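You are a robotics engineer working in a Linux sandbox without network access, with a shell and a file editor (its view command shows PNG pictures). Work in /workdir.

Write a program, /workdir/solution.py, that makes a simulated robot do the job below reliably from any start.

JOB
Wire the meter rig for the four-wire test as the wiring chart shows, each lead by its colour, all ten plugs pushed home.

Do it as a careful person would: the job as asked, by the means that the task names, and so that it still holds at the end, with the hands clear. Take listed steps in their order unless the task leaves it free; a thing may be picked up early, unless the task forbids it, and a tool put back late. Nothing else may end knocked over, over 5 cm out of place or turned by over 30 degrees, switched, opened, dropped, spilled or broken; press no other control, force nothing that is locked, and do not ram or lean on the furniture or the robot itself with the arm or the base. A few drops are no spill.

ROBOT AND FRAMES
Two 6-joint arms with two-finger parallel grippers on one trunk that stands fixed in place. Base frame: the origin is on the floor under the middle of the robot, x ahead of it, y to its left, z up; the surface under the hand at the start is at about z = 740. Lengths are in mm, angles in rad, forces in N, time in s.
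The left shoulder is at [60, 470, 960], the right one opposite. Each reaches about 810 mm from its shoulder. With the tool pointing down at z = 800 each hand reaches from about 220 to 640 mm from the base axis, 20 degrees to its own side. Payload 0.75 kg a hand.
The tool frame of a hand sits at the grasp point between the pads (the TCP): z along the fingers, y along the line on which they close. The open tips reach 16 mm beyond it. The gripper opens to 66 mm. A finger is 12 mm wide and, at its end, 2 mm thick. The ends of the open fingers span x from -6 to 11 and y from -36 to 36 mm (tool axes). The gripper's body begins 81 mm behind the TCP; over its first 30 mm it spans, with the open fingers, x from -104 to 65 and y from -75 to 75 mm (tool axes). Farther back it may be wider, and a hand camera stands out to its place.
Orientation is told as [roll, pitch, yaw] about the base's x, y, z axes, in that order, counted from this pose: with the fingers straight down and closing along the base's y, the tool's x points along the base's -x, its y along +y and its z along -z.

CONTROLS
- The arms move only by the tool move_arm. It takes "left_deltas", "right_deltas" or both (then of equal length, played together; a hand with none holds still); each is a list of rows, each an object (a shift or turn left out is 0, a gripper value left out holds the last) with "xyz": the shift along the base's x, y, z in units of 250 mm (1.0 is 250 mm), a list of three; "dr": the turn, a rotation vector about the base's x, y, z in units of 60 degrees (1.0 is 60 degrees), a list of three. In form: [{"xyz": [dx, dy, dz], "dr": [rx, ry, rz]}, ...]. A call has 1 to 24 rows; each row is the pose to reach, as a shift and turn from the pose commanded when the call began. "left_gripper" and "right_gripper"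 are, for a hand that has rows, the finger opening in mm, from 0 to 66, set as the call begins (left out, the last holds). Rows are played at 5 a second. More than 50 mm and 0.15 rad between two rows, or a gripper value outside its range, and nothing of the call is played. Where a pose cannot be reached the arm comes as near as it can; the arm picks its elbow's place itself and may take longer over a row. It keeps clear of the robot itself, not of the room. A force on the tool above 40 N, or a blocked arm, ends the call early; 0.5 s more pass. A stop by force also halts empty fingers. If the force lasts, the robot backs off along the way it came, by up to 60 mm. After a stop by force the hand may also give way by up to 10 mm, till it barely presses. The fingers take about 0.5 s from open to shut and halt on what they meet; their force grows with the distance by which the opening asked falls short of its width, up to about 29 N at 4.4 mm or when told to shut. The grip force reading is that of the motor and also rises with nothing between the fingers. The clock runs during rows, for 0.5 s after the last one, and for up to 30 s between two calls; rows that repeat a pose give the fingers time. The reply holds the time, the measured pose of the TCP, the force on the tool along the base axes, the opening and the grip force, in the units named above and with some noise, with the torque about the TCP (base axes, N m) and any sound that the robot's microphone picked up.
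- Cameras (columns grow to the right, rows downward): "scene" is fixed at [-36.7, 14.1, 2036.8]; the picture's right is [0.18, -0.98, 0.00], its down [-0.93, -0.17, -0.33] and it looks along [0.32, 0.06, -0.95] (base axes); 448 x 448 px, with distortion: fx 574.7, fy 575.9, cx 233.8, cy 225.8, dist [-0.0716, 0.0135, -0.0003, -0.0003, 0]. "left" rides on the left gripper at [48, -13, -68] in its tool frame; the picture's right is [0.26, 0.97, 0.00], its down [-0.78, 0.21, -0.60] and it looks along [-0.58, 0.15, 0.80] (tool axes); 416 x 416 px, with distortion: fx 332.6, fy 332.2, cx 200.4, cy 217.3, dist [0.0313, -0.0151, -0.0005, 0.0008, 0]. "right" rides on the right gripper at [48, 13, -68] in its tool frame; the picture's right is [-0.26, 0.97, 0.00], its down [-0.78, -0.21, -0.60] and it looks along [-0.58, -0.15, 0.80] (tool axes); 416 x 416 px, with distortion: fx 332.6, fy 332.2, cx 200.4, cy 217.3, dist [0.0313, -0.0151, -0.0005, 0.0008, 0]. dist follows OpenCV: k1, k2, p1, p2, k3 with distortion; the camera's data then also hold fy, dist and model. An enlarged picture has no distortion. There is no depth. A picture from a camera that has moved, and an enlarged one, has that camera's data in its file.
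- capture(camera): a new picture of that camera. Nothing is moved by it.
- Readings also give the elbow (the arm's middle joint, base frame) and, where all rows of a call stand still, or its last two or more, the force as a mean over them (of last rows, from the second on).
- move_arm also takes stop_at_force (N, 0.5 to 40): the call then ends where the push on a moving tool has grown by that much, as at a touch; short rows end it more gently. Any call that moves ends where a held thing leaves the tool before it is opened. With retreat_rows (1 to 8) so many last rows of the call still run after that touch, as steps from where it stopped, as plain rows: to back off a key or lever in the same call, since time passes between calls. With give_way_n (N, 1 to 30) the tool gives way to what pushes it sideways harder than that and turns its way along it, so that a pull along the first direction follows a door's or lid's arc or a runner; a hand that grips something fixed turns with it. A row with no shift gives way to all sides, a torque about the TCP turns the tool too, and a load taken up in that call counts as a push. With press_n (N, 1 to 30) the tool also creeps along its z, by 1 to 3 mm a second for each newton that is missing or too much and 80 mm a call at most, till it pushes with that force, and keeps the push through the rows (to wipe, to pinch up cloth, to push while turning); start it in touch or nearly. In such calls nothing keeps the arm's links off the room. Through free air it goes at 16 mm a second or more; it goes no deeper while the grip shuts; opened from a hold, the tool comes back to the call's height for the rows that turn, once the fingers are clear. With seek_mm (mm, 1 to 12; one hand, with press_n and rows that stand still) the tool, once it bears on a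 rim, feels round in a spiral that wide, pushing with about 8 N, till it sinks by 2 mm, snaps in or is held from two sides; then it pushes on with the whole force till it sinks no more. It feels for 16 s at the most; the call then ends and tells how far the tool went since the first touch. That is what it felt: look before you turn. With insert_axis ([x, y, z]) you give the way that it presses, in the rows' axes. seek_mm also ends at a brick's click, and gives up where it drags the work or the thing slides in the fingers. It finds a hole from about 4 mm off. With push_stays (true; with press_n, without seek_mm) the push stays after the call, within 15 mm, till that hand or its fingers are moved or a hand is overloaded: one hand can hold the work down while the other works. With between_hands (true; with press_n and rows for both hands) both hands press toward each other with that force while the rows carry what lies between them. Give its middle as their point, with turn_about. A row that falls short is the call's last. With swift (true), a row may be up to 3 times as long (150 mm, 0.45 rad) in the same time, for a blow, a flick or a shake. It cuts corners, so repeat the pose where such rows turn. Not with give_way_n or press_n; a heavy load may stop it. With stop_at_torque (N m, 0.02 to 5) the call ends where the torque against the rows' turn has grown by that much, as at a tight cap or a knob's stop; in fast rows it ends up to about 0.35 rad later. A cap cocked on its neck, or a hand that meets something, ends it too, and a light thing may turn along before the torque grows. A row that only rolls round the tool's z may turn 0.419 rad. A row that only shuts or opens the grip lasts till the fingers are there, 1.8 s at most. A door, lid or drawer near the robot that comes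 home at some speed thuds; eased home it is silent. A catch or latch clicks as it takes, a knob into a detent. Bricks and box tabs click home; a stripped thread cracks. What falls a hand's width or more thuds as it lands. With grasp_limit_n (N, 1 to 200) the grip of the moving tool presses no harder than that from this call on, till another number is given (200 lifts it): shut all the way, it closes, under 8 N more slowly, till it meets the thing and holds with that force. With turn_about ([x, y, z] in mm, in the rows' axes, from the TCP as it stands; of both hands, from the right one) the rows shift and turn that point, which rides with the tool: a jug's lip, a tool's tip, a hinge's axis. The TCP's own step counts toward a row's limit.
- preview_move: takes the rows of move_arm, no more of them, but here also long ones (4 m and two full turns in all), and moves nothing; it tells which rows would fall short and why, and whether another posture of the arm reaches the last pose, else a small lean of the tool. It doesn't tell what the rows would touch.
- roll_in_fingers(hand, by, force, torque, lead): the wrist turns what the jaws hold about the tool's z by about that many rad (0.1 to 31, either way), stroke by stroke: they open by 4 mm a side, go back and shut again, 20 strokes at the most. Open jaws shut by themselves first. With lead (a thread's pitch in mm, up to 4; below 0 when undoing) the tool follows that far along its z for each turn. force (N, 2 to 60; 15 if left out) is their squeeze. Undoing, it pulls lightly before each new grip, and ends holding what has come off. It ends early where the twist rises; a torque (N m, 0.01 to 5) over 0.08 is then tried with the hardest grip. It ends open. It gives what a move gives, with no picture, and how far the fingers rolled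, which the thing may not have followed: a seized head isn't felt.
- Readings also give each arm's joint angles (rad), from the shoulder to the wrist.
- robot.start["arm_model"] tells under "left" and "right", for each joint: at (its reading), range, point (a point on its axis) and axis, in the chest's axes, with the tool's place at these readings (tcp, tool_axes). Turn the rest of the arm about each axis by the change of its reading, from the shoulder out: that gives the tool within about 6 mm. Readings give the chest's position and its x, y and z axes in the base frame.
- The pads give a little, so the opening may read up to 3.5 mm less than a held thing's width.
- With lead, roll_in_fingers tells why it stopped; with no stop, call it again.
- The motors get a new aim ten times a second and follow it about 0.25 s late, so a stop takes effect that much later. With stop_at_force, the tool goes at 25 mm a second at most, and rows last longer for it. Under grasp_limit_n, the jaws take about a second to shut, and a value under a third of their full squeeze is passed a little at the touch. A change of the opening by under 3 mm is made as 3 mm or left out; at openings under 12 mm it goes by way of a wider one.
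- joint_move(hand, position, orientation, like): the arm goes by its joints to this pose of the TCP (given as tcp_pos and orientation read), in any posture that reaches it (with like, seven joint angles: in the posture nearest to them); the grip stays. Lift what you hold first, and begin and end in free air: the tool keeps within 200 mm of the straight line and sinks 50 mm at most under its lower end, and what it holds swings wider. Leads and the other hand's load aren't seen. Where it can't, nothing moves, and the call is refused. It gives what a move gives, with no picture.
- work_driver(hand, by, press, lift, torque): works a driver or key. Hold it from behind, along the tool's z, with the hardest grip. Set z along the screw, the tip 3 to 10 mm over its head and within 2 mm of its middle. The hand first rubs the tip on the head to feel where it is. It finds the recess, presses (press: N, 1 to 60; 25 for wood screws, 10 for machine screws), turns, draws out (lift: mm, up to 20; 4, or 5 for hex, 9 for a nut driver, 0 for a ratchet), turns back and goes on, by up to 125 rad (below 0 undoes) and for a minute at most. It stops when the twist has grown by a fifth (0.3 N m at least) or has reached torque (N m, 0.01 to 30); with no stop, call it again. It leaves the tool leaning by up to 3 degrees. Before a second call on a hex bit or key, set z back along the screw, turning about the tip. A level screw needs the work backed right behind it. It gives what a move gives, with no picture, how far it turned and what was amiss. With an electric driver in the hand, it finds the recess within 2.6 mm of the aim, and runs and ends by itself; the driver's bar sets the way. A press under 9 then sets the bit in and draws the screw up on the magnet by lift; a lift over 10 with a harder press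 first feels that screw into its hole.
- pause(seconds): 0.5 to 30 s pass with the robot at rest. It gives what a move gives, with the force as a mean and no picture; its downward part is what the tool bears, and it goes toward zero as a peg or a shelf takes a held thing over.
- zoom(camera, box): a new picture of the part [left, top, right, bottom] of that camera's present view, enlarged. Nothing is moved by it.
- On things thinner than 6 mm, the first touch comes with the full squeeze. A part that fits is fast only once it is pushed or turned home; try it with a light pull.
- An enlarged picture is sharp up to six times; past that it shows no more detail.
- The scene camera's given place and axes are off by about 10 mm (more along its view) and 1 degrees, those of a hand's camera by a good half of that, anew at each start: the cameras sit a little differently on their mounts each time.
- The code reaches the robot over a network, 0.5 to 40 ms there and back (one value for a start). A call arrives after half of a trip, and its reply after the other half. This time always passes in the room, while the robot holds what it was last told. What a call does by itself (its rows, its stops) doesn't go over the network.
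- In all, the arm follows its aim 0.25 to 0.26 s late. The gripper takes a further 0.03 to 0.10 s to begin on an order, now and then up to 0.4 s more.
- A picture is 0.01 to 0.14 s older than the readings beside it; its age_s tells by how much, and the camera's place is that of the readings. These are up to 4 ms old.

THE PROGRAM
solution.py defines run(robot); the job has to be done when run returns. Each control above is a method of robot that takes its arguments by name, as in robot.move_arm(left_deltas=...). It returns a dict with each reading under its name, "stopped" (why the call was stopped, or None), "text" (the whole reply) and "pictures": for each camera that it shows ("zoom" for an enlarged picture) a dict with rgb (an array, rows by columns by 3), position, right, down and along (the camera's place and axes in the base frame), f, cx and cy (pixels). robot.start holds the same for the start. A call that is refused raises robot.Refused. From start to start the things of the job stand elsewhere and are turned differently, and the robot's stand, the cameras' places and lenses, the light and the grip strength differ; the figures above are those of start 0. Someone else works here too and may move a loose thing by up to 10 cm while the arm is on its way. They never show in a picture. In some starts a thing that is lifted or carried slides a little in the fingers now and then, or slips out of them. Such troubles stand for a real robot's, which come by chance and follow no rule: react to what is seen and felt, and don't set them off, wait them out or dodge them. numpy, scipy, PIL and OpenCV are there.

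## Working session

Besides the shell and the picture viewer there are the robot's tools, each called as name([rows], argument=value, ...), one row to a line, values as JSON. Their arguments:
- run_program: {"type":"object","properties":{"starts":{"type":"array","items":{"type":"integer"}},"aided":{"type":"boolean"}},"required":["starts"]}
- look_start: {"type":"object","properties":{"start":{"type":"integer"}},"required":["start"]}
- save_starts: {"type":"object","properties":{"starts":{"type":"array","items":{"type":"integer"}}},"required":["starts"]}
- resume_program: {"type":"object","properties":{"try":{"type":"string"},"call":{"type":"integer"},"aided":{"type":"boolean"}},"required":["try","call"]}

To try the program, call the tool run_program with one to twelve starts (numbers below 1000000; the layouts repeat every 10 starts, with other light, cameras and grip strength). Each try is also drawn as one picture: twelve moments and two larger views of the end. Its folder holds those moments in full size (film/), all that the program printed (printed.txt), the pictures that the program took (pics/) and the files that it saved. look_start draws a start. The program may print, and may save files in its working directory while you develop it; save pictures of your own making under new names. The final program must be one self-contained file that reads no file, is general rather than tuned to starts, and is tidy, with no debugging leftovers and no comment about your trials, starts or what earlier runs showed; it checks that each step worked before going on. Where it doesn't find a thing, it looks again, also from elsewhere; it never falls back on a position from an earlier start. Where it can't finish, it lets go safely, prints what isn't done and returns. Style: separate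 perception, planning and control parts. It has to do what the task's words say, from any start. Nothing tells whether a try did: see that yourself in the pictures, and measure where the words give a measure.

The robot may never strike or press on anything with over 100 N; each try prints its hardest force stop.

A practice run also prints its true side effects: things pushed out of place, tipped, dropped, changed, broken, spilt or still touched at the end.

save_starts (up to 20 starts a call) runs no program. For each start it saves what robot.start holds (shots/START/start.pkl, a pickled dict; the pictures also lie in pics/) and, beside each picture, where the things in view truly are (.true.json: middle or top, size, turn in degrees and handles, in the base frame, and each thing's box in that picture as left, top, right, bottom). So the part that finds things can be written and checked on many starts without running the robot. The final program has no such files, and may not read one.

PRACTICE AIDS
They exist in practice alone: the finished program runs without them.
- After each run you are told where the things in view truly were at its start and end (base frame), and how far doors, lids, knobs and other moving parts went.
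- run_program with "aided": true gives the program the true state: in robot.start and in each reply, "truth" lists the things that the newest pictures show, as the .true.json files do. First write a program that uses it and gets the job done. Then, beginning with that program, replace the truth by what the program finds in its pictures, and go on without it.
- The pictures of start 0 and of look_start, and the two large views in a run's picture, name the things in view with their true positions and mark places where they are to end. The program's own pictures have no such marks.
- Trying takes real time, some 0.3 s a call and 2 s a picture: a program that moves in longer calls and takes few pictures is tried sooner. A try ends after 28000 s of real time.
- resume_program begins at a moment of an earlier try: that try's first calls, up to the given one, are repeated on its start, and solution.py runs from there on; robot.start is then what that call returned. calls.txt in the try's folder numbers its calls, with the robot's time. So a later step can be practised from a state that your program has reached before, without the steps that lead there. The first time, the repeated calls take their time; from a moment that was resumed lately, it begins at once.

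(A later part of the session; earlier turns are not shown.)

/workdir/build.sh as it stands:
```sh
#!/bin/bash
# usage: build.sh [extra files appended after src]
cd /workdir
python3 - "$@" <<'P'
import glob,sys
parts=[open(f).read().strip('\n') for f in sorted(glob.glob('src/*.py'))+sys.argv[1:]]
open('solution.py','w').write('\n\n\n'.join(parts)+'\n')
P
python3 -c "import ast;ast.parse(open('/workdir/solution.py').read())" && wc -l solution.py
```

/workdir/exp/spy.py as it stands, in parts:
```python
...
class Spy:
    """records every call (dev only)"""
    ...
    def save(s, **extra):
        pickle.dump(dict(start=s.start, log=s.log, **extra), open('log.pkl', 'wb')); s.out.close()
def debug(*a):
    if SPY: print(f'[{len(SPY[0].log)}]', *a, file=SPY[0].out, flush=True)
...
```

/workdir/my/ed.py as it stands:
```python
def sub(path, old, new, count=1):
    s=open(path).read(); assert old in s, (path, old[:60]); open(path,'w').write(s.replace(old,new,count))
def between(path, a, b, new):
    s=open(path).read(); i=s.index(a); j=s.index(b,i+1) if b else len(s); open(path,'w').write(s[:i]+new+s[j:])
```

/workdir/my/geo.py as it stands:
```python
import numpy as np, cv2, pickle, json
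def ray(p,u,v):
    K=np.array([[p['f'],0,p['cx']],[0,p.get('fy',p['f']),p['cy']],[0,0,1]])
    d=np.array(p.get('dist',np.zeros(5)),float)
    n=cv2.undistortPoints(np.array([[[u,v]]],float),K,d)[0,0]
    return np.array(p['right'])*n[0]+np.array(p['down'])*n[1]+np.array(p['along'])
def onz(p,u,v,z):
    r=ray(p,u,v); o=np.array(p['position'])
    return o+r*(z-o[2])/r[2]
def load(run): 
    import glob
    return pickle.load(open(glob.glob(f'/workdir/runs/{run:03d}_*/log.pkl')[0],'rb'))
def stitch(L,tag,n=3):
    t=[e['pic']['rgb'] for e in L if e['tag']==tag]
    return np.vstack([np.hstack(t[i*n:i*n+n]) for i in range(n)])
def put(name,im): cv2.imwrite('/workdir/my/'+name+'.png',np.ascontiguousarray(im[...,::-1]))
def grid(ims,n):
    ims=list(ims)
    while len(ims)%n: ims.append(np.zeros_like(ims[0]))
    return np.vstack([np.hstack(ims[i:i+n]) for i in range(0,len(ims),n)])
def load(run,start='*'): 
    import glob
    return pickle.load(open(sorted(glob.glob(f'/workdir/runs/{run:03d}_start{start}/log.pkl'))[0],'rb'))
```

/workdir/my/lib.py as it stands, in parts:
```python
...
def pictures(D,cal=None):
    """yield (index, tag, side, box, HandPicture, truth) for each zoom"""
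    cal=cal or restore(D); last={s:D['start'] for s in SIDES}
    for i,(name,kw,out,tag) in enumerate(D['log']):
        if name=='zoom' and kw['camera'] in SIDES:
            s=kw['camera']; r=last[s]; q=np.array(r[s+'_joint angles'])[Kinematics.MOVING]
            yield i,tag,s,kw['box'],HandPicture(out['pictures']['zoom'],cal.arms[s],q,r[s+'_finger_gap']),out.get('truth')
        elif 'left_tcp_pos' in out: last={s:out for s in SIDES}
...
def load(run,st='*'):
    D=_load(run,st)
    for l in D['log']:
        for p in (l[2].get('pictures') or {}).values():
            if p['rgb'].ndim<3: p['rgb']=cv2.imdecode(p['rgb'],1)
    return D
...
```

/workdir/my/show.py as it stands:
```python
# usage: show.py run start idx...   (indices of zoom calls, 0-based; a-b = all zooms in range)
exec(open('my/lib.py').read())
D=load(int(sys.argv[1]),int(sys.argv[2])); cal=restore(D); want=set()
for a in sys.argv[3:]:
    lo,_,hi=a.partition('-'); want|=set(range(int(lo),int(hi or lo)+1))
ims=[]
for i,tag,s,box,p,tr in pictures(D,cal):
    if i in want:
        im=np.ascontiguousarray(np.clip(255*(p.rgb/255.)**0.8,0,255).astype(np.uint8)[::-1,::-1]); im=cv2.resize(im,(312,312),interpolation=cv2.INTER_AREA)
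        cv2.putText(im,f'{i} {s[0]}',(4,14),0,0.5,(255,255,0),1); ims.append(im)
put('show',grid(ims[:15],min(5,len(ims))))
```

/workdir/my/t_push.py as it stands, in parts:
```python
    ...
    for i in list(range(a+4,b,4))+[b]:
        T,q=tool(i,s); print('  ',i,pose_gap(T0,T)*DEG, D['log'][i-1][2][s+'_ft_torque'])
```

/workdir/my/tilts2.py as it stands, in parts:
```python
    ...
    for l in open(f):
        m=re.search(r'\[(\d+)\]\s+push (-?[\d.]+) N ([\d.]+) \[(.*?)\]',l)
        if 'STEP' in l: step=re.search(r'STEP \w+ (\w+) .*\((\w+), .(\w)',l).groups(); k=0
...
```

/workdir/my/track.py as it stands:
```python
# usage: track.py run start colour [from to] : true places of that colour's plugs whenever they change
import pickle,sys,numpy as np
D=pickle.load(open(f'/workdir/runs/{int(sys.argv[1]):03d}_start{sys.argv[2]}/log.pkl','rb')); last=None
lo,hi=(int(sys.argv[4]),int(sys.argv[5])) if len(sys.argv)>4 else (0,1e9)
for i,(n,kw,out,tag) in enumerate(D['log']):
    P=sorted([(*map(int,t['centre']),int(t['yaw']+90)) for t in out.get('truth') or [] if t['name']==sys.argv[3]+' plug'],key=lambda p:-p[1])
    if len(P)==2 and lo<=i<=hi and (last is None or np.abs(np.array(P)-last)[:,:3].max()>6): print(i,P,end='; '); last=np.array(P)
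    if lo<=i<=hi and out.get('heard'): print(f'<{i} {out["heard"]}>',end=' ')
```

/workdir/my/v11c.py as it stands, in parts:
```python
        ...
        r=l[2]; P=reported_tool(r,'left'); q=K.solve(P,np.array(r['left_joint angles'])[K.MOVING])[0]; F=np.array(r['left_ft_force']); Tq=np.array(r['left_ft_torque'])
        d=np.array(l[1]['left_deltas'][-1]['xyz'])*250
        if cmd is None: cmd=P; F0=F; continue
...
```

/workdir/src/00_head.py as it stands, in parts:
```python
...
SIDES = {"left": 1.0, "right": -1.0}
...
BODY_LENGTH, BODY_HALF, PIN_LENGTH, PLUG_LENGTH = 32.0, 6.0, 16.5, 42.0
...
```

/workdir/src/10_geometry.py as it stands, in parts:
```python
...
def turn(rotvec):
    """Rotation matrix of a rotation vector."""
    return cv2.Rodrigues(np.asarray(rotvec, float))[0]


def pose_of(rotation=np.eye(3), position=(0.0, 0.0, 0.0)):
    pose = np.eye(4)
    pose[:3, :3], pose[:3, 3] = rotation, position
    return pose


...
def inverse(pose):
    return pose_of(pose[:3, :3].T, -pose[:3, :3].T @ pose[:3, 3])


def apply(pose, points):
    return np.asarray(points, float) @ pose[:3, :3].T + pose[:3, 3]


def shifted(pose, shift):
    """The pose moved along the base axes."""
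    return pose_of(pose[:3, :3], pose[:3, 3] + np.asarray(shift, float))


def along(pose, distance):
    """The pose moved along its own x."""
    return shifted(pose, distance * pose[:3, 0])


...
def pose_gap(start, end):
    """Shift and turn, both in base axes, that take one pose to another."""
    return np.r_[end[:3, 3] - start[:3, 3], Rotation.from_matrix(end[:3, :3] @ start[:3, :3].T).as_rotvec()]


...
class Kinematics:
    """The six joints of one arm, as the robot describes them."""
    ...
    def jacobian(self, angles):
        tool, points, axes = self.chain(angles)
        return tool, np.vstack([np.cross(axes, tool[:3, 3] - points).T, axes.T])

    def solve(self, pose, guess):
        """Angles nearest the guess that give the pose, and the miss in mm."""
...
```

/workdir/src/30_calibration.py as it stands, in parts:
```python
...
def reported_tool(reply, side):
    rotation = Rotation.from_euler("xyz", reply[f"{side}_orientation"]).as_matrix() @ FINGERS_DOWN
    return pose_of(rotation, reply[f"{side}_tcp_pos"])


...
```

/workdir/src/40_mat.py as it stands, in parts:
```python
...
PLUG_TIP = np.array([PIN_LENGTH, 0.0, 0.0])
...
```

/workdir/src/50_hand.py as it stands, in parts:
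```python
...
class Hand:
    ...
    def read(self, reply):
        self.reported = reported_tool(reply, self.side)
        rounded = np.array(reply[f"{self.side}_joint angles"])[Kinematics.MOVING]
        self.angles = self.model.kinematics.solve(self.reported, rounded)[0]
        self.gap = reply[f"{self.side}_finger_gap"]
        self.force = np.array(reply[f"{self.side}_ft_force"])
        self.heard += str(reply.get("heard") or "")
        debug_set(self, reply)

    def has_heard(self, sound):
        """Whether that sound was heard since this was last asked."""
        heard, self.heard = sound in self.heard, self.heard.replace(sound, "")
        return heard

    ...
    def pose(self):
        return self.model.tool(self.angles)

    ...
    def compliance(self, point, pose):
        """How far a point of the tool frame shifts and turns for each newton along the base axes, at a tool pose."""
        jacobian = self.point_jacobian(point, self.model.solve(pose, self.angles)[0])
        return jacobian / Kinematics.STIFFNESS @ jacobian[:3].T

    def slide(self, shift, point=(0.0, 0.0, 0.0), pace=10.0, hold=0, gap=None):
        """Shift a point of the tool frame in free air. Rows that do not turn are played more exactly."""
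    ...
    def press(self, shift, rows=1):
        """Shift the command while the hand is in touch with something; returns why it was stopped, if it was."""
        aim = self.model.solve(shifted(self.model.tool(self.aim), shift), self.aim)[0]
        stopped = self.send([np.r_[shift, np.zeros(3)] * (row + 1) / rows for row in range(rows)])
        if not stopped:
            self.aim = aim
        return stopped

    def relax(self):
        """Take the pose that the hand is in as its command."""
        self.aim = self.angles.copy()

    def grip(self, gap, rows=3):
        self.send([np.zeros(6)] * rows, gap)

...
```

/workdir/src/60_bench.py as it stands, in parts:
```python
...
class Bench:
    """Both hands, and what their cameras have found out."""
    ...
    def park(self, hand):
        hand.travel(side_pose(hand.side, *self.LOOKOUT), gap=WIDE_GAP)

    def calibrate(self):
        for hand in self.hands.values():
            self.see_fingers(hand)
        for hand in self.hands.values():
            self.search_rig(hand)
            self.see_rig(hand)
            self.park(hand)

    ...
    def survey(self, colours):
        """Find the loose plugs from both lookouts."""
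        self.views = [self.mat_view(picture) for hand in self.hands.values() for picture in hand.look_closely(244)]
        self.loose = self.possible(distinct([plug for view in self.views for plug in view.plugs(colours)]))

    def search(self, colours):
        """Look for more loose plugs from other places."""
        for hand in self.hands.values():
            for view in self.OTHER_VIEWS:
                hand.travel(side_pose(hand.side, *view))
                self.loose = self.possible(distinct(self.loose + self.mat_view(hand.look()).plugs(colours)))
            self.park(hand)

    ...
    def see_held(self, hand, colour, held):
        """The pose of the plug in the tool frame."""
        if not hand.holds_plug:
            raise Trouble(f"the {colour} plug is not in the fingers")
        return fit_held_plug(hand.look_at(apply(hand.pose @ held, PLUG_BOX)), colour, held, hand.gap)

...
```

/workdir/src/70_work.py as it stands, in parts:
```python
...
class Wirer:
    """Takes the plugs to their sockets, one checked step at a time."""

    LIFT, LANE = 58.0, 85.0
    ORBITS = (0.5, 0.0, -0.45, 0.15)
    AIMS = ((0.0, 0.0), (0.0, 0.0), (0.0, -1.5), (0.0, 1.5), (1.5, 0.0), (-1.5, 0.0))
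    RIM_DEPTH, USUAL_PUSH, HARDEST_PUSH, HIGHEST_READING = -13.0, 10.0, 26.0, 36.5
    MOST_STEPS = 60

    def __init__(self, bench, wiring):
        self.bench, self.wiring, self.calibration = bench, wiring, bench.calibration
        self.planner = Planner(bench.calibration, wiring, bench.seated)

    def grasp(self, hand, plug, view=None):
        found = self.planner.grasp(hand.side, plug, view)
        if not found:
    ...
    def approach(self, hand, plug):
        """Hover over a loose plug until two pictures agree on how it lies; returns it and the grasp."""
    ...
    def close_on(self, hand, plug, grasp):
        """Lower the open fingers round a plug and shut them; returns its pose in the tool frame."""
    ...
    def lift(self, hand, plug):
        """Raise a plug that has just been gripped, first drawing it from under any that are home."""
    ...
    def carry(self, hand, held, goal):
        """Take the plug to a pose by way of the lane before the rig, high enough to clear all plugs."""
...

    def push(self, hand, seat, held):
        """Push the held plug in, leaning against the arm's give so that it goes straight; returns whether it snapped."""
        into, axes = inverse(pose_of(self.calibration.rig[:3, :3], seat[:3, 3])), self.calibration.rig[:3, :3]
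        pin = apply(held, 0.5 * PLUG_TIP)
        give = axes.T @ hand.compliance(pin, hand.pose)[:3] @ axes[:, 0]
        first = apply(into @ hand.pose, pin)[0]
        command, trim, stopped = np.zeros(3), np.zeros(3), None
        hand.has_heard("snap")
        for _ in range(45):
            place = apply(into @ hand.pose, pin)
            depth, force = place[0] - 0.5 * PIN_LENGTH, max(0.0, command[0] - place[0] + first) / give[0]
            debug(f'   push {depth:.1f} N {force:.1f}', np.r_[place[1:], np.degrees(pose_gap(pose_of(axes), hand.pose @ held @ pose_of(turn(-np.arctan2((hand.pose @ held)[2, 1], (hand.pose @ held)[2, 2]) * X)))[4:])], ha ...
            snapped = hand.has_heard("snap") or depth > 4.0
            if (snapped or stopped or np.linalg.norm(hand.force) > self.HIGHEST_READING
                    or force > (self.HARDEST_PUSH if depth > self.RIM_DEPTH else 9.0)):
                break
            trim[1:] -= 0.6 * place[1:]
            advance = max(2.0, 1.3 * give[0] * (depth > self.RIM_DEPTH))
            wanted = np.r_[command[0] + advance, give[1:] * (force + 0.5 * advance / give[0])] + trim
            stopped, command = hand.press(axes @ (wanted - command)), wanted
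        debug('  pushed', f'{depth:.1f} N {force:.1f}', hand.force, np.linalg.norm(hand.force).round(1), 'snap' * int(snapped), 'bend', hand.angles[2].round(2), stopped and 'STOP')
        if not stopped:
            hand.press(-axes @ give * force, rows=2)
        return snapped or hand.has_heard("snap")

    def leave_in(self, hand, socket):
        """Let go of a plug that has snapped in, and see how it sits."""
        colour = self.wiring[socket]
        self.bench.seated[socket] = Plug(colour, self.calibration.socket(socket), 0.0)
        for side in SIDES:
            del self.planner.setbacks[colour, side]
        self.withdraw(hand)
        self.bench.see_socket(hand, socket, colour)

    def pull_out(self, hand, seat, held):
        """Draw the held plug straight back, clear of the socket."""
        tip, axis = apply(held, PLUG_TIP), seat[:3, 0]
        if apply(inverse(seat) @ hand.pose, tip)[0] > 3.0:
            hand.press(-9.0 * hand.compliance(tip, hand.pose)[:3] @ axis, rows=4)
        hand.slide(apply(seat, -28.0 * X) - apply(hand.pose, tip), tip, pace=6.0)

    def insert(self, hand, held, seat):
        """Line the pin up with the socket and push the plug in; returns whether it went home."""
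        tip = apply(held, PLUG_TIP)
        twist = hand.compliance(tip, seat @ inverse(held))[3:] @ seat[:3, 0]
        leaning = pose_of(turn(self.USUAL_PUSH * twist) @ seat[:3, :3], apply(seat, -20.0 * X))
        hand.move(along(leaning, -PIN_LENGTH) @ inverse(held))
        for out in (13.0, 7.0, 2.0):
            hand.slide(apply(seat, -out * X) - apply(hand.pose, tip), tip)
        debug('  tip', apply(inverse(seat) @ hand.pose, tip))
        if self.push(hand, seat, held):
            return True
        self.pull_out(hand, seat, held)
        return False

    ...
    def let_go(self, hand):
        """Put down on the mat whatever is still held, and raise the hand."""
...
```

```bash
cd /workdir
python3 - <<'P'
exec(open('my/ed.py').read())
p='src/70_work.py'
between(p,'    def push(self, hand, seat, held):','    def leave_in(','''    def push(self, hand, seat, held):
        """Push the held plug in, leaning against the arm's give so that it goes straight; returns whether it snapped."""
        into, axes = inverse(pose_of(self.calibration.rig[:3, :3], seat[:3, 3])), self.calibration.rig[:3, :3]
        pin = apply(held, 0.5 * PLUG_TIP)
        give = axes.T @ hand.compliance(pin, hand.pose)[:3] @ axes[:, 0]
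        first = apply(into @ hand.pose, pin)[0]
        command, trim, centre, stopped, sways = np.zeros(3), np.zeros(3), None, None, list(self.SWAYS)
        hand.has_heard("snap")
        for _ in range(70):
            place = apply(into @ hand.pose, pin)
            depth, force = place[0] - 0.5 * PIN_LENGTH, max(0.0, command[0] - place[0] + first) / give[0]
            debug(f'   push {depth:.1f} N {force:.1f}', np.r_[place[1:], np.degrees(pose_gap(pose_of(axes), hand.pose @ held @ pose_of(turn(-np.arctan2((hand.pose @ held)[2, 1], (hand.pose @ held)[2, 2]) * X)))[4:])], hand.force, hand.heard, debug_truth(hand))
            snapped = hand.has_heard("snap") or depth > 4.0
            if snapped or stopped or not sways or (depth < self.RIM_DEPTH and force > self.RIM_PUSH):
                break
            if centre is None and depth > self.BORE_DEPTH:
                centre = place[1:]
            strained = np.linalg.norm(hand.force) - self.HIGHEST_READING
            if len(sways) < len(self.SWAYS) or force > self.FIRM_PUSH or strained > 0:
                sway = np.r_[0.0, sways.pop(0)]
                advance = give[0] * np.clip(-0.5 * strained, -2.0, 0.5 * (force < self.HARDEST_PUSH))
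            else:
                sway = np.zeros(3)
                advance = max(2.0, 1.3 * give[0] * (depth > self.RIM_DEPTH))
                trim[1:] -= 0.6 * (place[1:] - (0.0 if centre is None else centre))
            wanted = np.r_[command[0] + advance, give[1:] * (force + 0.5 * advance / give[0])] + trim + sway
            stopped, command = hand.press(axes @ (wanted - command)), wanted
        debug('  pushed', f'{depth:.1f} N {force:.1f}', hand.force, np.linalg.norm(hand.force).round(1), 'snap' * int(snapped), 'bend', hand.angles[2].round(2), 'sways', len(self.SWAYS) - len(sways), stopped and 'STOP')
        if not stopped:
            hand.press(-axes @ (give * force + sway), rows=2)
        return snapped or hand.has_heard("snap")

''')
sub(p,'''    RIM_DEPTH, USUAL_PUSH, HARDEST_PUSH, HIGHEST_READING = -13.0, 10.0, 26.0, 36.5
''','''    SWAYS = ((0, -1.5), (0, -3), (0, -4.5), (0, -6), (0, -7.5), (3, -7), (5, -4), (5, -1), (3, 2), (0, 4), (0, 6),
             (-3, 3), (-5, 0), (-5, -3), (-3, -6), (0, -9), (0, -11), (0, -6), (0, -2))
    RIM_DEPTH, BORE_DEPTH, SAG = -13.0, -10.5, np.array([0.0, 0.0, 0.6, 0.0, 0.012, 0.0])
    RIM_PUSH, USUAL_PUSH, FIRM_PUSH, HARDEST_PUSH, HIGHEST_READING = 9.0, 13.0, 17.0, 24.0, 34.0
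''')
sub(p,'''        tip = apply(held, PLUG_TIP)
        twist =''','''        tip, seat = apply(held, PLUG_TIP), pose_of(turn(-self.calibration.rig[:3, :3] @ self.SAG[3:]) @ seat[:3, :3], seat[:3, 3] - self.SAG[:3])
        twist =''')
sub(p,'''            hand.slide(apply(seat, -out * X) - apply(hand.pose, tip), tip)''','''            hand.slide(apply(seat, -out * X) - apply(hand.pose, tip), tip)''')
P
cat >> exp/spy.py <<'E'
def debug_truth(hand):
    T = [t for t in hand.reply.get('truth') or [] if t['name'].endswith('plug')]
    if not T: return ''
    t = min(T, key=lambda t: np.linalg.norm(t['centre'] - hand.pose[:3, 3]))
    return f"T{t['centre'][0]:.0f},{t['centre'][1]:.0f},{t['centre'][2]:.0f} p{90 - t['tilt']} w{t['yaw'] % 180 - 90:.0f}"
E
echo "def debug_truth(*a): return ''" >> my/lib.py
cat > exp/e13.py <<'E'
def run(robot):
    robot = Spy(robot); b = Bench(robot); cal = b.calibration
    try:
        b.calibrate()
        w = Wirer(b, ['black', 'red', 'red', 'yellow', 'yellow', 'green', 'blue', 'black', 'green', 'blue'])
        for side, colour, sockets in (('right', 'red', (9, 7)), ('left', 'green', (1, 5))):
            hand = b.hands[side]; b.survey({colour})
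            plug = min([p for p in b.loose if p.score > 0.7], key=lambda p: abs(p.pose[1, 3] - SIDES[side] * 200))
            plug, grasp = w.approach(hand, plug); held = w.close_on(hand, plug, grasp); w.lift(hand, plug)
            try:
              for socket in sockets:
                for aim in (None, (0, 0), (0, 1.2), (0, -0.8), (1.5, 0), (-1.5, 0)):
                    seen = b.see_held(hand, colour, held); held = held if seen is None else seen
                    seat = w.planner.seat(side, socket, held)
                    if aim is None: w.carry(hand, held, along(seat, -46.0)); continue
                    debug('STEP try', colour, (socket, side), aim)
                    if w.insert(hand, held, shifted(seat, cal.rig[:3, 1:3] @ aim)):
                        w.pull_out(hand, seat, held)
                    debug('  out', hand.force, hand.heard, debug_truth(hand)); hand.heard = ''
            except Trouble as t: debug('TROUBLE', t); hand.relax(); hand.grip(22)
            w.let_go(hand); b.park(hand)
    finally:
        robot.save(cal=(cal.rig, {s: (a.offsets, a.mount, a.told_mount) for s, a in cal.arms.items()}))
E
./build.sh exp/spy.py exp/e13.py; sed -n '/^\[767\]/,/^\[801\]/p' runs/018_start2/dbg.txt | cut -c1-200 | tail -5; python3 my/track.py 18 2 green 730 800; grep -E "misses|view" runs/018_start9/dbg.txt | cut -c1-220
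```

```text
1801 solution.py
[785]   seated yellow 0.97 [  0.4    0.07  -0.41 -20.92  -0.24  -0.34] 1.0
[788]   seated blue 0.95 [ 0.49  0.36 -0.52  3.1   1.86  0.02] 0.95
[790]   seated green 0.93 [  0.73  -0.13  -0.72 -13.59  -0.02  -0.95] 0.85
[792]   seated blue 0.97 [ -0.33   0.32  -0.66 -34.02   1.16   0.13] 1.0
[801] loose bla(304,151,76;0.85) red(400,91,90;0.84) yel(476,84,-34;0.83) gre(477,20,-16;0.79) bla(484,-9,20;0.70)
730 [(397, 208, 747, 79), (502, -121, 774, -1)]; 746 [(398, 212, 799, 79), (502, -121, 774, -1)]; 748 [(451, 22, 766, 1), (502, -121, 774, -1)]; <748 pop> 750 [(466, 19, 771, 2), (502, -121, 774, -1)]; 752 [(481, 20, 778, 1), (502, -121, 774, -1)]; 756 [(488, 19, 773, 1), (502, -121, 774, -1)]; 763 [(496, 20, 773, 2), (502, -121, 774, 0)]; 771 [(491, 27, 765, -20), (502, -121, 774, 0)]; 772 [(487, 19, 747, -20), (502, -121, 774, 0)]; [23]  view (836, 1.0)
[28]  view (762, 0.99)
[33]  view (839, 1.0)
[38]  view (935, 0.97)
[43]  view (686, 1.0)
[48]  view (599, 1.0)
[53]  view (819, 0.94)
[58]  view (717, 0.99)
[63]  view (616, 1.0)
[63] misses [2.1  2.07 2.53 5.37 2.4  1.99 3.25 3.05 3.2  2.37] offsets [-0.    0.27  0.03 -1.99  1.6  -1.19] rig [511.12  57.48 773.89  -0.12   0.11   0.4 ]
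[75]  view (577, 0.97)
[80]  view (553, 0.94)
[85]  view (696, 1.0)
[90]  view (777, 0.89)
[95]  view (543, 0.99)
[100]  view (706, 0.97)
[105]  view (675, 0.84)
[110]  view (668, 0.99)
[115]  view (507, 0.96)
[115] misses [2.16 3.38 1.5  6.06 3.46 2.1  4.41 3.67 3.92 3.73 8.39 2.45 2.51 2.45 7.14 2.8  4.57 9.26 3.08 4.5 ] offsets [ 0.94 -0.05 -0.11 -0.62 -0.88  0.6 ] rig [511.39  55.97 774.55  -0.2   -0.07   0.48]
```

run_program(starts=[9], aided=true)

```text
start 9: the program ran to its end; ended at 614 s after 778 calls; force stops 3, the hardest at 40 N; side effects: none; picture: runs/019_start9/film.png
truly, at the start (base frame, mm): black patch lead middle [316.0, 238.0, 743.0]; black plug middle [435.0, 198.0, 746.0], turned -122.0 degrees; black plug middle [398.0, 146.0, 746.0], turned -126.0 degrees; red patch lead middle [360.0, -71.0, 742.0]; red plug middle [485.0, -55.0, 746.0], turned -97.0 degrees; red plug middle [476.0, -118.0, 746.0], turned -97.0 degrees; yellow patch lead middle [282.0, -249.0, 742.0]; yellow plug middle [357.0, -149.0, 746.0], turned -52.0 degrees; yellow plug middle [397.0, -200.0, 746.0], turned -52.0 degrees; green patch lead middle [369.0, 305.0, 743.0]; green plug middle [498.0, 309.0, 746.0], turned -99.0 degrees; green plug middle [477.0, 252.0, 746.0], turned -104.0 degrees; blue patch lead middle [308.0, 37.0, 742.0]; blue plug middle [433.0, 54.0, 746.0], turned -97.0 degrees; blue plug middle [424.0, -10.0, 746.0], turned -97.0 degrees
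truly, at the end (base frame, mm): black patch lead middle [316.0, 238.0, 743.0]; black plug middle [435.0, 198.0, 747.0], turned -122.0 degrees; black plug middle [398.0, 146.0, 747.0], turned -126.0 degrees; red patch lead middle [337.0, -39.0, 742.0]; red plug middle [470.0, -53.0, 746.0], turned -105.0 degrees; red plug middle [437.0, -66.0, 746.0], turned -84.0 degrees; yellow patch lead middle [282.0, -249.0, 743.0]; yellow plug middle [357.0, -149.0, 747.0], turned -52.0 degrees; yellow plug middle [397.0, -200.0, 746.0], turned -52.0 degrees; green patch lead middle [365.0, 153.0, 746.0]; green plug middle [477.0, 297.0, 747.0], turned -41.0 degrees; green plug middle [439.0, 12.0, 746.0], turned -117.0 degrees; blue patch lead middle [308.0, 38.0, 742.0]; blue plug middle [433.0, 54.0, 746.0], turned -98.0 degrees; blue plug middle [424.0, -10.0, 746.0], turned -97.0 degrees
```

```bash
cd /workdir && cat > my/ins.py <<'P'
import re,sys,glob
for f in sorted(sum((glob.glob(f'/workdir/runs/{int(a):03d}_start*/dbg.txt') for a in sys.argv[1:]),[])):
    cur=[]; print(f.split('/')[-2])
    for l in open(f):
        m=re.search(r'push (-?[\d.]+) N ([\d.]+) \[(.*?)\] \[(.*?)\].* T\S+ (p\S+) (w\S+)',l)
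        if 'STEP' in l: step=l.split('STEP')[1].strip()[4:40]
        if 'TROUBLE' in l: print(l[:110].strip())
        if m: cur.append((float(m[1]),float(m[2]),m[3].split(),m[5],m[6]))
        if 'pushed' in l and cur:
            e=[x for x in cur if x[0]<-12.5][-1]; mid=([x for x in cur if x[1]>13] or cur[-2:])[0]; c=cur[-2]
            print(f' {l.split()[0]:6s}{step} {"ok" if "snap" in l else "NO"} sw{l.split("sways")[1].strip()[:7].replace("None","")} rim{e[1]:.0f} {cur[0][3]}{cur[0][4]} mid {mid[3]}{mid[4]} y{float(mid[2][0]):.1f} z{float(mid[2][1]):.1f} end d{c[0]:.0f} N{c[1]:.0f} {c[3]}{c[4]}'); cur=[]
P
python3 my/ins.py 19
```

```text
019_start9
 [163] red (9, 'right') (0, 0) ok sw0  rim0 p-2w-1 mid p-1w0 y1.1 z-0.2 end d-1 N14 p-1w0
 [196] red (9, 'right') (0, 1.2) ok sw5  rim0 p-2w-2 mid p2w1 y0.8 z1.3 end d-2 N17 p1w0
 [227] red (9, 'right') (0, -0.8) ok sw1  rim0 p-2w-2 mid p-1w0 y1.4 z0.6 end d-2 N18 p0w0
 [255] red (9, 'right') (1.5, 0) ok sw0  rim3 p-2w-1 mid p0w-1 y-0.0 z-0.0 end d-2 N14 p0w-1
 [300] red (9, 'right') (-1.5, 0) NO sw19  rim1 p-2w-2 mid p-1w2 y2.2 z0.3 end d-2 N20 p-3w1
 [320] red (7, 'right') (0, 0) NO sw0  rim9 p-10w2 mid p-8w2 y-4.1 z-0.8 end d-25 N8 p-8w2
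 [351] red (7, 'right') (0, 1.2) ok sw5  rim1 p-3w-2 mid p-2w1 y0.6 z-0.6 end d-1 N17 p1w1
 [386] red (7, 'right') (0, -0.8) NO sw6 STOP rim4 p-4w-1 mid p-4w2 y0.9 z0.7 end d-6 N18 p-5w1
 [416] red (7, 'right') (1.5, 0) NO sw6 STOP rim8 p-2w-2 mid p-4w-2 y0.7 z-1.4 end d-5 N11 p-4w-2
 [460] red (7, 'right') (-1.5, 0) NO sw19  rim2 p-3w-2 mid p-3w3 y1.9 z0.4 end d-5 N22 p-3w3
 [514] green (1, 'left') (0, 0) ok sw0  rim0 p-3w1 mid p-1w1 y0.5 z-0.4 end d-2 N16 p0w1
 [531] green (1, 'left') (0, 1.2) NO sw0  rim10 p-2w1 mid p0w1 y0.1 z-0.7 end d-13 N9 p0w1
 [557] green (1, 'left') (0, -0.8) ok sw0  rim0 p-2w1 mid p0w0 y0.2 z0.6 end d-1 N13 p0w0
 [587] green (1, 'left') (1.5, 0) ok sw4  rim1 p-2w1 mid p0w-1 y-1.0 z0.2 end d-2 N18 p1w-1
 [613] green (1, 'left') (-1.5, 0) ok sw0  rim2 p-2w1 mid p0w1 y1.3 z-0.4 end d-2 N15 p0w2
 [654] green (5, 'left') (0, 0) NO sw14 STOP rim0 p-2w2 mid p0w1 y-0.4 z-0.7 end d-3 N12 p-2w1
 [687] green (5, 'left') (0, 1.2) ok sw6  rim9 p-2w2 mid p1w1 y0.4 z-0.7 end d-3 N15 p2w1
 [708] green (5, 'left') (0, -0.8) NO sw0  rim9 p-10w0 mid p-9w-2 y0.4 z-1.5 end d-14 N8 p-9w-2
 [729] green (5, 'left') (1.5, 0) NO sw0  rim9 p-1w2 mid p-1w-1 y-0.9 z0.1 end d-14 N9 p-1w-1
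 [769] green (5, 'left') (-1.5, 0) NO sw19  rim1 p-2w2 mid p-4w2 y-1.1 z-4.0 end d-5 N10 p-4w2
```

```bash
cd /workdir && seg(){ awk -v a=$2 -v b=$3 '{n=substr($1,2)+0} n>=a && n<=b' runs/$1/dbg.txt | sed 's/  */ /g; s/\[ /[/g' | cut -c1-130; }; seg 019_start9 630 660; echo; seg 019_start9 298 323
```

```text
[630] push -11.2 N 3.6 [-0.67 -0.1 -2.36 2.63] [-14.5 10. 4.7] T491,20,773 p-2 w1
[631] push -10.8 N 4.7 [-0.56 -0.49 -2.21 2.24] [-16.5 11.5 5. ] T491,20,773 p-2 w1
[632] push -10.3 N 5.8 [-0.39 -0.35 -2.11 2.02] [-15.9 10.7 4. ] T492,20,773 p-1 w1
[633] push -9.6 N 6.9 [-0.29 -0.08 -1.86 1.72] [-18.7 12.6 5.4] T492,20,773 p-1 w1
[634] push -6.4 N 6.9 [-0.32 -0.12 -2.03 1.45] [-17.1 9.1 3. ] T496,20,773 p-1 w1
[635] push -5.7 N 7.9 [-0.27 -0.28 -1.71 1.39] [-20.4 12.1 6.5] T496,20,774 p-1 w1
[636] push -5.1 N 9.0 [-0.17 -0.14 -1.63 1.14] [-21.1 12.5 6.1] T497,20,774 p-1 w1
[637] push -4.5 N 10.0 [-0.46 -0.33 -1.27 1.06] [-24.4 14.4 7.5] T497,20,774 p-1 w1
[638] push -4.2 N 11.2 [-0.56 -0.42 -1.09 0.89] [-25.9 15.8 8.7] T498,20,774 p0 w1
[639] push -3.9 N 12.4 [-0.23 -0.53 -0.88 0.65] [-27.3 15. 7.9] T498,20,774 p0 w1
[640] push -3.1 N 13.4 [-0.44 -0.67 -0.62 0.33] [-29.1 18. 8. ] T498,21,774 p0 w1
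[641] push -3.1 N 12.8 [-0.58 -0.77 -0.62 0.28] [-24.5 15.4 10.6] T498,20,774 p0 w1
[642] push -2.9 N 13.3 [-0.77 -1.17 -0.62 0.28] [-31.2 18.6 12. ] T498,20,774 p-1 w1
[643] push -3.1 N 11.3 [-1.25 -1.42 -0.7 0.28] [-12.5 5.1 11.7] T499,20,773 p-2 w1
[644] push -3.1 N 11.8 [-1.25 -1.52 -0.7 0.28] [-24.1 16.1 14.3] T499,20,773 p-2 w1
[645] push -3.0 N 12.3 [-1.28 -1.72 -0.7 0.4 ] [-26.5 17.4 15.9] T499,20,773 p-2 w1
[646] push -2.7 N 11.4 [-1.59 -1.91 -0.87 0.4 ] [-12.1 3.6 13.5] T499,20,773 p-2 w1
[647] push -2.6 N 11.9 [-1.4 -1.91 -0.87 0.4 ] [-13.4 4.1 11. ] T499,20,773 p-2 w1
[648] push -2.7 N 12.4 [-1.33 -1.82 -0.86 0.29] [-12. 2.7 6. ] T499,20,773 p-2 w1
[649] push -3.0 N 13.1 [-0.88 -1.61 -0.71 0.19] [-18.5 7.7 1.6] T499,20,773 p-2 w1
[650] push -3.1 N 13.6 [-0.64 -1.44 -0.69 -0.11] [-22.8 10.5 0.7] T499,20,773 p-2 w0
[651] push -3.1 N 14.1 [-0.61 -1.34 -0.54 -0.14] [-24.2 12.7 0.3] T498,20,773 p-2 w0
[652] push -2.9 N 14.5 [-0.94 -1.6 -0.23 -0.19] [-31.6 20. 7.5] T498,20,773 p-1 w1
[653] push -3.0 N 12.5 [-1.43 -1.8 -0.24 0.12] [-21.8 12.1 10.2] T499,20,773 p-2 w1
[654] push -3.2 N 13.1 [-1.78 -1.75 -0.15 0.36] [-1.7 0.9 2.4] T499,20,773 p-2 w1
[654] pushed -3.2 N 13.1 [-1.7 0.9 2.4] 3.1 bend 1.33 sways 14 STOP
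[656] out [11.5 -11.6 -8.4] T457,24,771 p0 w1
[657] held 128 0.78 [-0.35 -0.14 1.07 -0.57 -1.9 -0.41] 10.7
[657] STEP try green (5, 'left') (0, 1.2)

[298] push -2.1 N 21.6 [3.03 -1.26 -0.82 1.73] [-33.3 -11.2 14.4] T498,-161,773 p-3 w1
[299] push -2.1 N 19.6 [2.88 -1.36 -0.82 1.62] [-19.8 0.8 9.2] T498,-161,773 p-3 w1
[300] push -2.2 N 20.2 [2.88 -1.26 -0.82 1.62] [-20.4 -0.7 2.9] T498,-161,773 p-3 w1
[300] pushed -2.2 N 20.2 [-20.4 -0.7 2.9] 20.6 bend 1.5 sways 19 None
[303] out [10.6 9.5 -7.1] T458,-164,773 p0 w-2
[304] held 126 0.81 [-0.28 0.26 -0.09 2.73 1.07 0.84] 11.0
[306] held 98 0.55 [-9.89 1.88 6.31 4.07 9.11 -2.17] 11.0
[306] STEP try red (7, 'right') (0, 0)
[310] tip [-8.8 3.74 -2.89]
[310] push -25.3 N 0.0 [4.33 -2.5 -1.35 -0.99] [-14.3 -12.8 3.5] T487,-55,764 p-10 w2
[311] push -25.2 N 0.9 [4.47 -2.73 -1.29 -0.5 ] [-8.1 -4.5 2.4] T487,-55,764 p-10 w2
[312] push -25.2 N 1.9 [4.44 -2.82 -1.3 -0.27] [-0.3 8.2 -1.4] T487,-56,764 p-10 w2
[313] push -25.1 N 2.8 [1.49 -5.44 -1.06 0.22] [4.4 13.1 -6. ] T487,-59,761 p-10 w3
[314] push -25.1 N 3.7 [0.25 -5.63 -0.84 0.51] [4.9 14.7 -8.6] T487,-60,761 p-10 w3
[315] push -25.4 N 4.8 [-1.24 -5.04 -0.55 0.66] [4.6 12. -10.5] T487,-62,762 p-9 w3
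[316] push -25.0 N 5.6 [-2.81 -3.67 -0.27 0.66] [0.6 7.7 -10.4] T487,-63,763 p-9 w3
[317] push -25.3 N 6.7 [-3.6 -3.02 -0.2 0.85] [-6. 2.2 -10.5] T487,-64,764 p-9 w3
[318] push -25.2 N 7.5 [-4.26 -2.16 0.14 0.56] [-8.1 -0.3 -9.6] T487,-65,765 p-9 w3
[319] push -25.1 N 8.5 [-4.07 -0.8 0.54 0.1 ] [-13.3 -5.1 -6.9] T487,-65,766 p-8 w2
[320] push -25.1 N 9.4 [-3.87 0.04 0.7 -0.13] [-17.2 -9.9 -6.2] T487,-64,767 p-8 w2
[320] pushed -25.1 N 9.4 [-17.2 -9.9 -6.2] 20.8 bend 1.41 sways 0 None
[322] out [10.6 12.6 -7.9] T477,-67,767 p-10 w0
[323] held 108 0.69 [9.95 0.11 -4.23 2.74 -8.61 0.15] 10.7
[323] STEP try red (7, 'right') (0, 1.2)
```

```bash
cd /workdir && cat > my/stiff.py <<'P'
exec(open('my/lib.py').read())
import re
rows=[]
for f in sorted(sum((glob.glob(f'/workdir/runs/{a:03d}_start*/dbg.txt') for a in (17,18)),[])):
    D=pickle.load(open(f.replace('dbg.txt','log.pkl'),'rb')); K={s:Kinematics(D['start'],s) for s in SIDES}; cur=[]
    for l in open(f):
        m=re.search(r'\[(\d+)\]\s+push (-?[\d.]+) N',l)
        if m: cur.append((int(m[1]),float(m[2])))
        if 'pushed' in l:
            if 'STOP' not in l and len(cur)>12:
                i0=cur[0][0]; s='left' if 'left_deltas' in D['log'][i0][1] else 'right'; k=K[s]
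                def st(i):
                    o=D['log'][i-1][2]; T=reported_tool(o,s); q=k.solve(T,np.array(o[s+'_joint angles'])[k.MOVING])[0]
                    return T,q,np.r_[o[s+'_ft_force'],1000*np.array(o[s+'_ft_torque'])]
                T0,q0,_=st(i0); cmd=np.zeros(3); seq=[]
                for i,d in cur[1:]:
                    cmd=cmd+250*np.array(D['log'][i-1][1][s+'_deltas'][-1]['xyz']); T,q,w=st(i)
                    aim=k.solve(shifted(T0,cmd),q)[0]; J=k.jacobian(q)[1]
                    seq.append(np.r_[d,aim-q,-J.T@w/1000,q,w])
                rows.append((f.split('/')[-2],s,'snap' in l,np.array(seq)))
            cur=[]
pickle.dump(rows,open('my/stiff.pkl','wb'))
for j in range(6):
    x=np.concatenate([(r[3][2:-1,1+j]-r[3][1,1+j]) for r in rows]); y=np.concatenate([(r[3][2:-1,7+j]-r[3][1,7+j]) for r in rows])
    k=x@y/(x@x); print(j,'K',round(k,1),'inv',round(y@y/(x@y),1),'rms',np.std(y-k*x).round(2),'range',np.abs(y).max().round(2))
r=rows[5][3]; print(np.c_[r[:,0],1000*r[:,1:4],r[:,7:13]][::2])
P
python3 my/stiff.py
```

```text
0 K 71.3 inv 73.0 rms 0.46 range 10.63
1 K 225.3 inv 275.5 rms 0.87 range 6.79
2 K 315.5 inv 358.9 rms 1.2 range 10.04
3 K 64.5 inv 71.7 rms 0.25 range 2.59
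4 K 156.0 inv 176.1 rms 0.65 range 6.3
5 K 5.4 inv 18.5 rms 0.06 range 0.31
[[-17.8   -1.34   0.6   -1.31  -0.67   0.91  -1.69   0.04  -1.05   0.09]
 [-14.9   -4.51  -3.84   0.67  -0.58   0.49  -3.05   0.08  -1.71   0.1 ]
 [-14.6  -10.25  -6.47  -2.45  -0.92  -0.58  -3.     0.03  -1.48   0.09]
 [-14.6  -16.88 -10.34   0.46  -1.17  -1.66  -4.28  -0.03  -2.08   0.05]
 [-14.7  -25.2  -12.74  -1.97  -2.13  -1.68  -3.77  -0.14  -1.8    0.04]
 [-14.8  -32.07 -14.67  -2.73  -2.96  -1.73  -3.1   -0.25  -1.46   0.05]
 [-14.7  -38.52 -15.18  -5.22  -2.88  -2.24  -3.47  -0.26  -1.62   0.02]
 [-15.1  -45.73 -14.65  -8.29  -3.76  -3.46  -5.24  -0.33  -2.54   0.03]]
```

```bash
cd /workdir && cat > my/stiff2.py <<'P'
import re,sys,glob,pickle,numpy as np
np.set_printoptions(precision=1,suppress=True,linewidth=200)
rows=pickle.load(open('my/stiff.pkl','rb'))
B=[];OK=[];NO=[]
for run,s,snap,r in rows:
    free=r[r[:,0]<-13.6]
    if len(free)<2 or len(free)>3 or r[-1,0]<-8: continue
    sg=np.array([1,1 if s=='left' else -1,1,1,1,1]); base=free[:,19:25].mean(0); B.append(np.r_[base*sg,np.ptp(free[:,19:22],axis=0)])
    d=(r[:,19:25]-base)*sg
    if snap: k=np.argmax(-d[-4:,0])-4; OK.append(d[k])
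    else: NO.append(d[-2:].mean(0))
B,OK,NO=map(np.array,(B,OK,NO))
print('base',len(B),B.mean(0),B.std(0))
print('OK',len(OK),OK.mean(0),OK.std(0)); print('NO',len(NO),NO.mean(0),NO.std(0))
print(OK[np.argsort(-OK[:,0])][:,:3].T); print(NO[np.argsort(-NO[:,0])][::2,:3].T)
P
python3 my/stiff2.py
```

```text
base 119 [  -9.7    7.9    2.8  -18.7 -237.3  -18.8    0.8    0.8    0.7] [  1.3   1.7   0.6 165.3  82.   99.4   0.7   0.7   0.5]
OK 41 [-18.1   4.9   3.   -1.9  88.9  42.5] [  1.9   2.1   2.2 124.9  77.1 104.9]
NO 78 [-22.5   4.2   0.2 -21.5  97.1  19.4] [  4.3   5.1   3.5 134.1  65.8 124.9]
[[-15.1 -15.7 -15.8 -15.9 -15.9 -16.1 -16.1 -16.4 -16.4 -16.5 -16.6 -16.7 -16.8 -16.9 -17.2 -17.2 -17.3 -17.4 -17.5 -17.6 -17.9 -17.9 -18.  -18.1 -18.3 -18.6 -18.8 -18.9 -19.2 -19.2 -19.3 -19.4
  -19.4 -20.4 -20.5 -20.5 -20.9 -21.1 -21.3 -22.6 -22.7]
 [  3.9   4.4   4.    2.7   3.    1.9   6.6   8.    5.1   1.2   4.    5.7   3.2   4.8   0.5   3.4   1.8   8.5   5.4   2.6   3.5   6.6   9.7   6.1   4.1   3.3   8.3   6.3   5.7   8.6   7.2   6.7
    4.    4.8   4.7   4.    5.4   6.    4.3   7.4   4.8]
 [  6.5   4.5   4.8   2.6   3.6   2.3   4.4   2.5   6.3   3.8   0.8   2.7   6.6   3.6   4.   -0.1   7.    2.5   1.7   0.2   1.3   1.    3.    2.6   7.3  -0.5   1.6   1.6   0.3   4.9   2.4   3.2
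    3.2  -0.3   0.1   6.2   5.9   5.    3.7   0.2   1.7]]
[[  9.3 -16.6 -18.5 -19.1 -20.1 -20.3 -20.6 -20.6 -20.8 -21.2 -21.8 -22.  -22.2 -22.4 -22.6 -22.7 -22.7 -22.8 -22.9 -23.1 -23.2 -23.3 -23.4 -23.5 -23.7 -23.9 -24.  -24.2 -24.3 -24.7 -24.9 -25.
  -25.1 -25.3 -25.4 -25.5 -25.7 -26.1 -27.2]
 [-32.2   8.3  -3.2   6.5  -0.7   7.8   1.4  -3.5   8.8   4.    5.8   4.9   7.1   5.3   6.9   3.2   3.7   7.2   5.    5.4   5.1   4.    4.3   4.1   6.7   4.7   5.4   5.6   4.7   5.7   0.9   3.2
    7.8   5.    3.9   6.6   1.9   6.8   6.4]
 [-19.9   1.9  -6.1   2.1  -2.4   2.1  -5.8  -5.5   3.3   3.2  -0.2   3.    2.4  -1.    1.8   3.6   1.4   2.9   3.5  -0.5   1.    5.2   0.4  -1.2   2.6   1.3  -1.2   1.7  -2.7  -3.5   0.    4.7
    0.4   0.7  -1.5  -2.5  -1.6  -0.7  -1. ]]
```

```bash
cd /workdir && python3 my/show.py 19 9 303 305 322 656 688 && sed -n '/^def fit_held_plug/,/^def /p' src/40_mat.py src/24_rig.py src/22_models.py | head -60
```

```text
def fit_held_plug(picture, colour, held, gap):
    """A held plug's pose in the tool frame, allowing for a slip; None if it is not seen there."""
    held, best = squared(held), None
    rolls, roll_spread = ((0.0,), 0.08) if gap < 11.5 else ((np.pi / 4, 0.35, -0.35, 0.0), 0.25)
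    slips = sorted(product((0, -5, 5, -10, 10), (0.0, -0.25, 0.25)), key=lambda slip: abs(slip[0]) + 24 * abs(slip[1]))
    for (slip, tilt), roll in product(slips, rolls):
        guess = picture.tool @ held @ about_middle(tilt * Y, slip * X) @ pose_of(turn(roll * X))
        fit = fit_edges([(picture, plug_edges(colour))], guess, (3.0, 0.6 if roll else 0.4, 3.0, roll_spread, 0.15, 0.03),
                        (4.0, 2.0, 1.0, 0.6, 0.4), margin=0.8)
        if best is None or fit.found * fit.share > best.found * best.share:
            best = fit
        if best.share >= 0.8 and best.found >= 80 and roll == rolls[-1]:
            break
    debug('  held', best.found, round(best.share, 2), pose_step(inverse(picture.tool @ held) @ best.pose) * DEG, gap)
    return unrolled_in_hand(inverse(picture.tool) @ best.pose) if best.share >= 0.5 and best.found >= 40 else None


SEATED_STEPS = np.array([along(pose_of(turn((0.0, sag, swing)), (0.0, aside, -0.4)), -out) @ pose_of(turn(roll * X))
                         for out in np.arange(-1.0, 13.0) for aside in (-0.7, 0.0, 0.7) for roll in (-0.5, 0.0, 0.5)
                         for sag in (-0.04, 0.0, 0.04) for swing in (-0.08, -0.04, -0.02, 0.0, 0.02, 0.04, 0.08)])


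def fit_seated_plug(picture, colour, seat):
```

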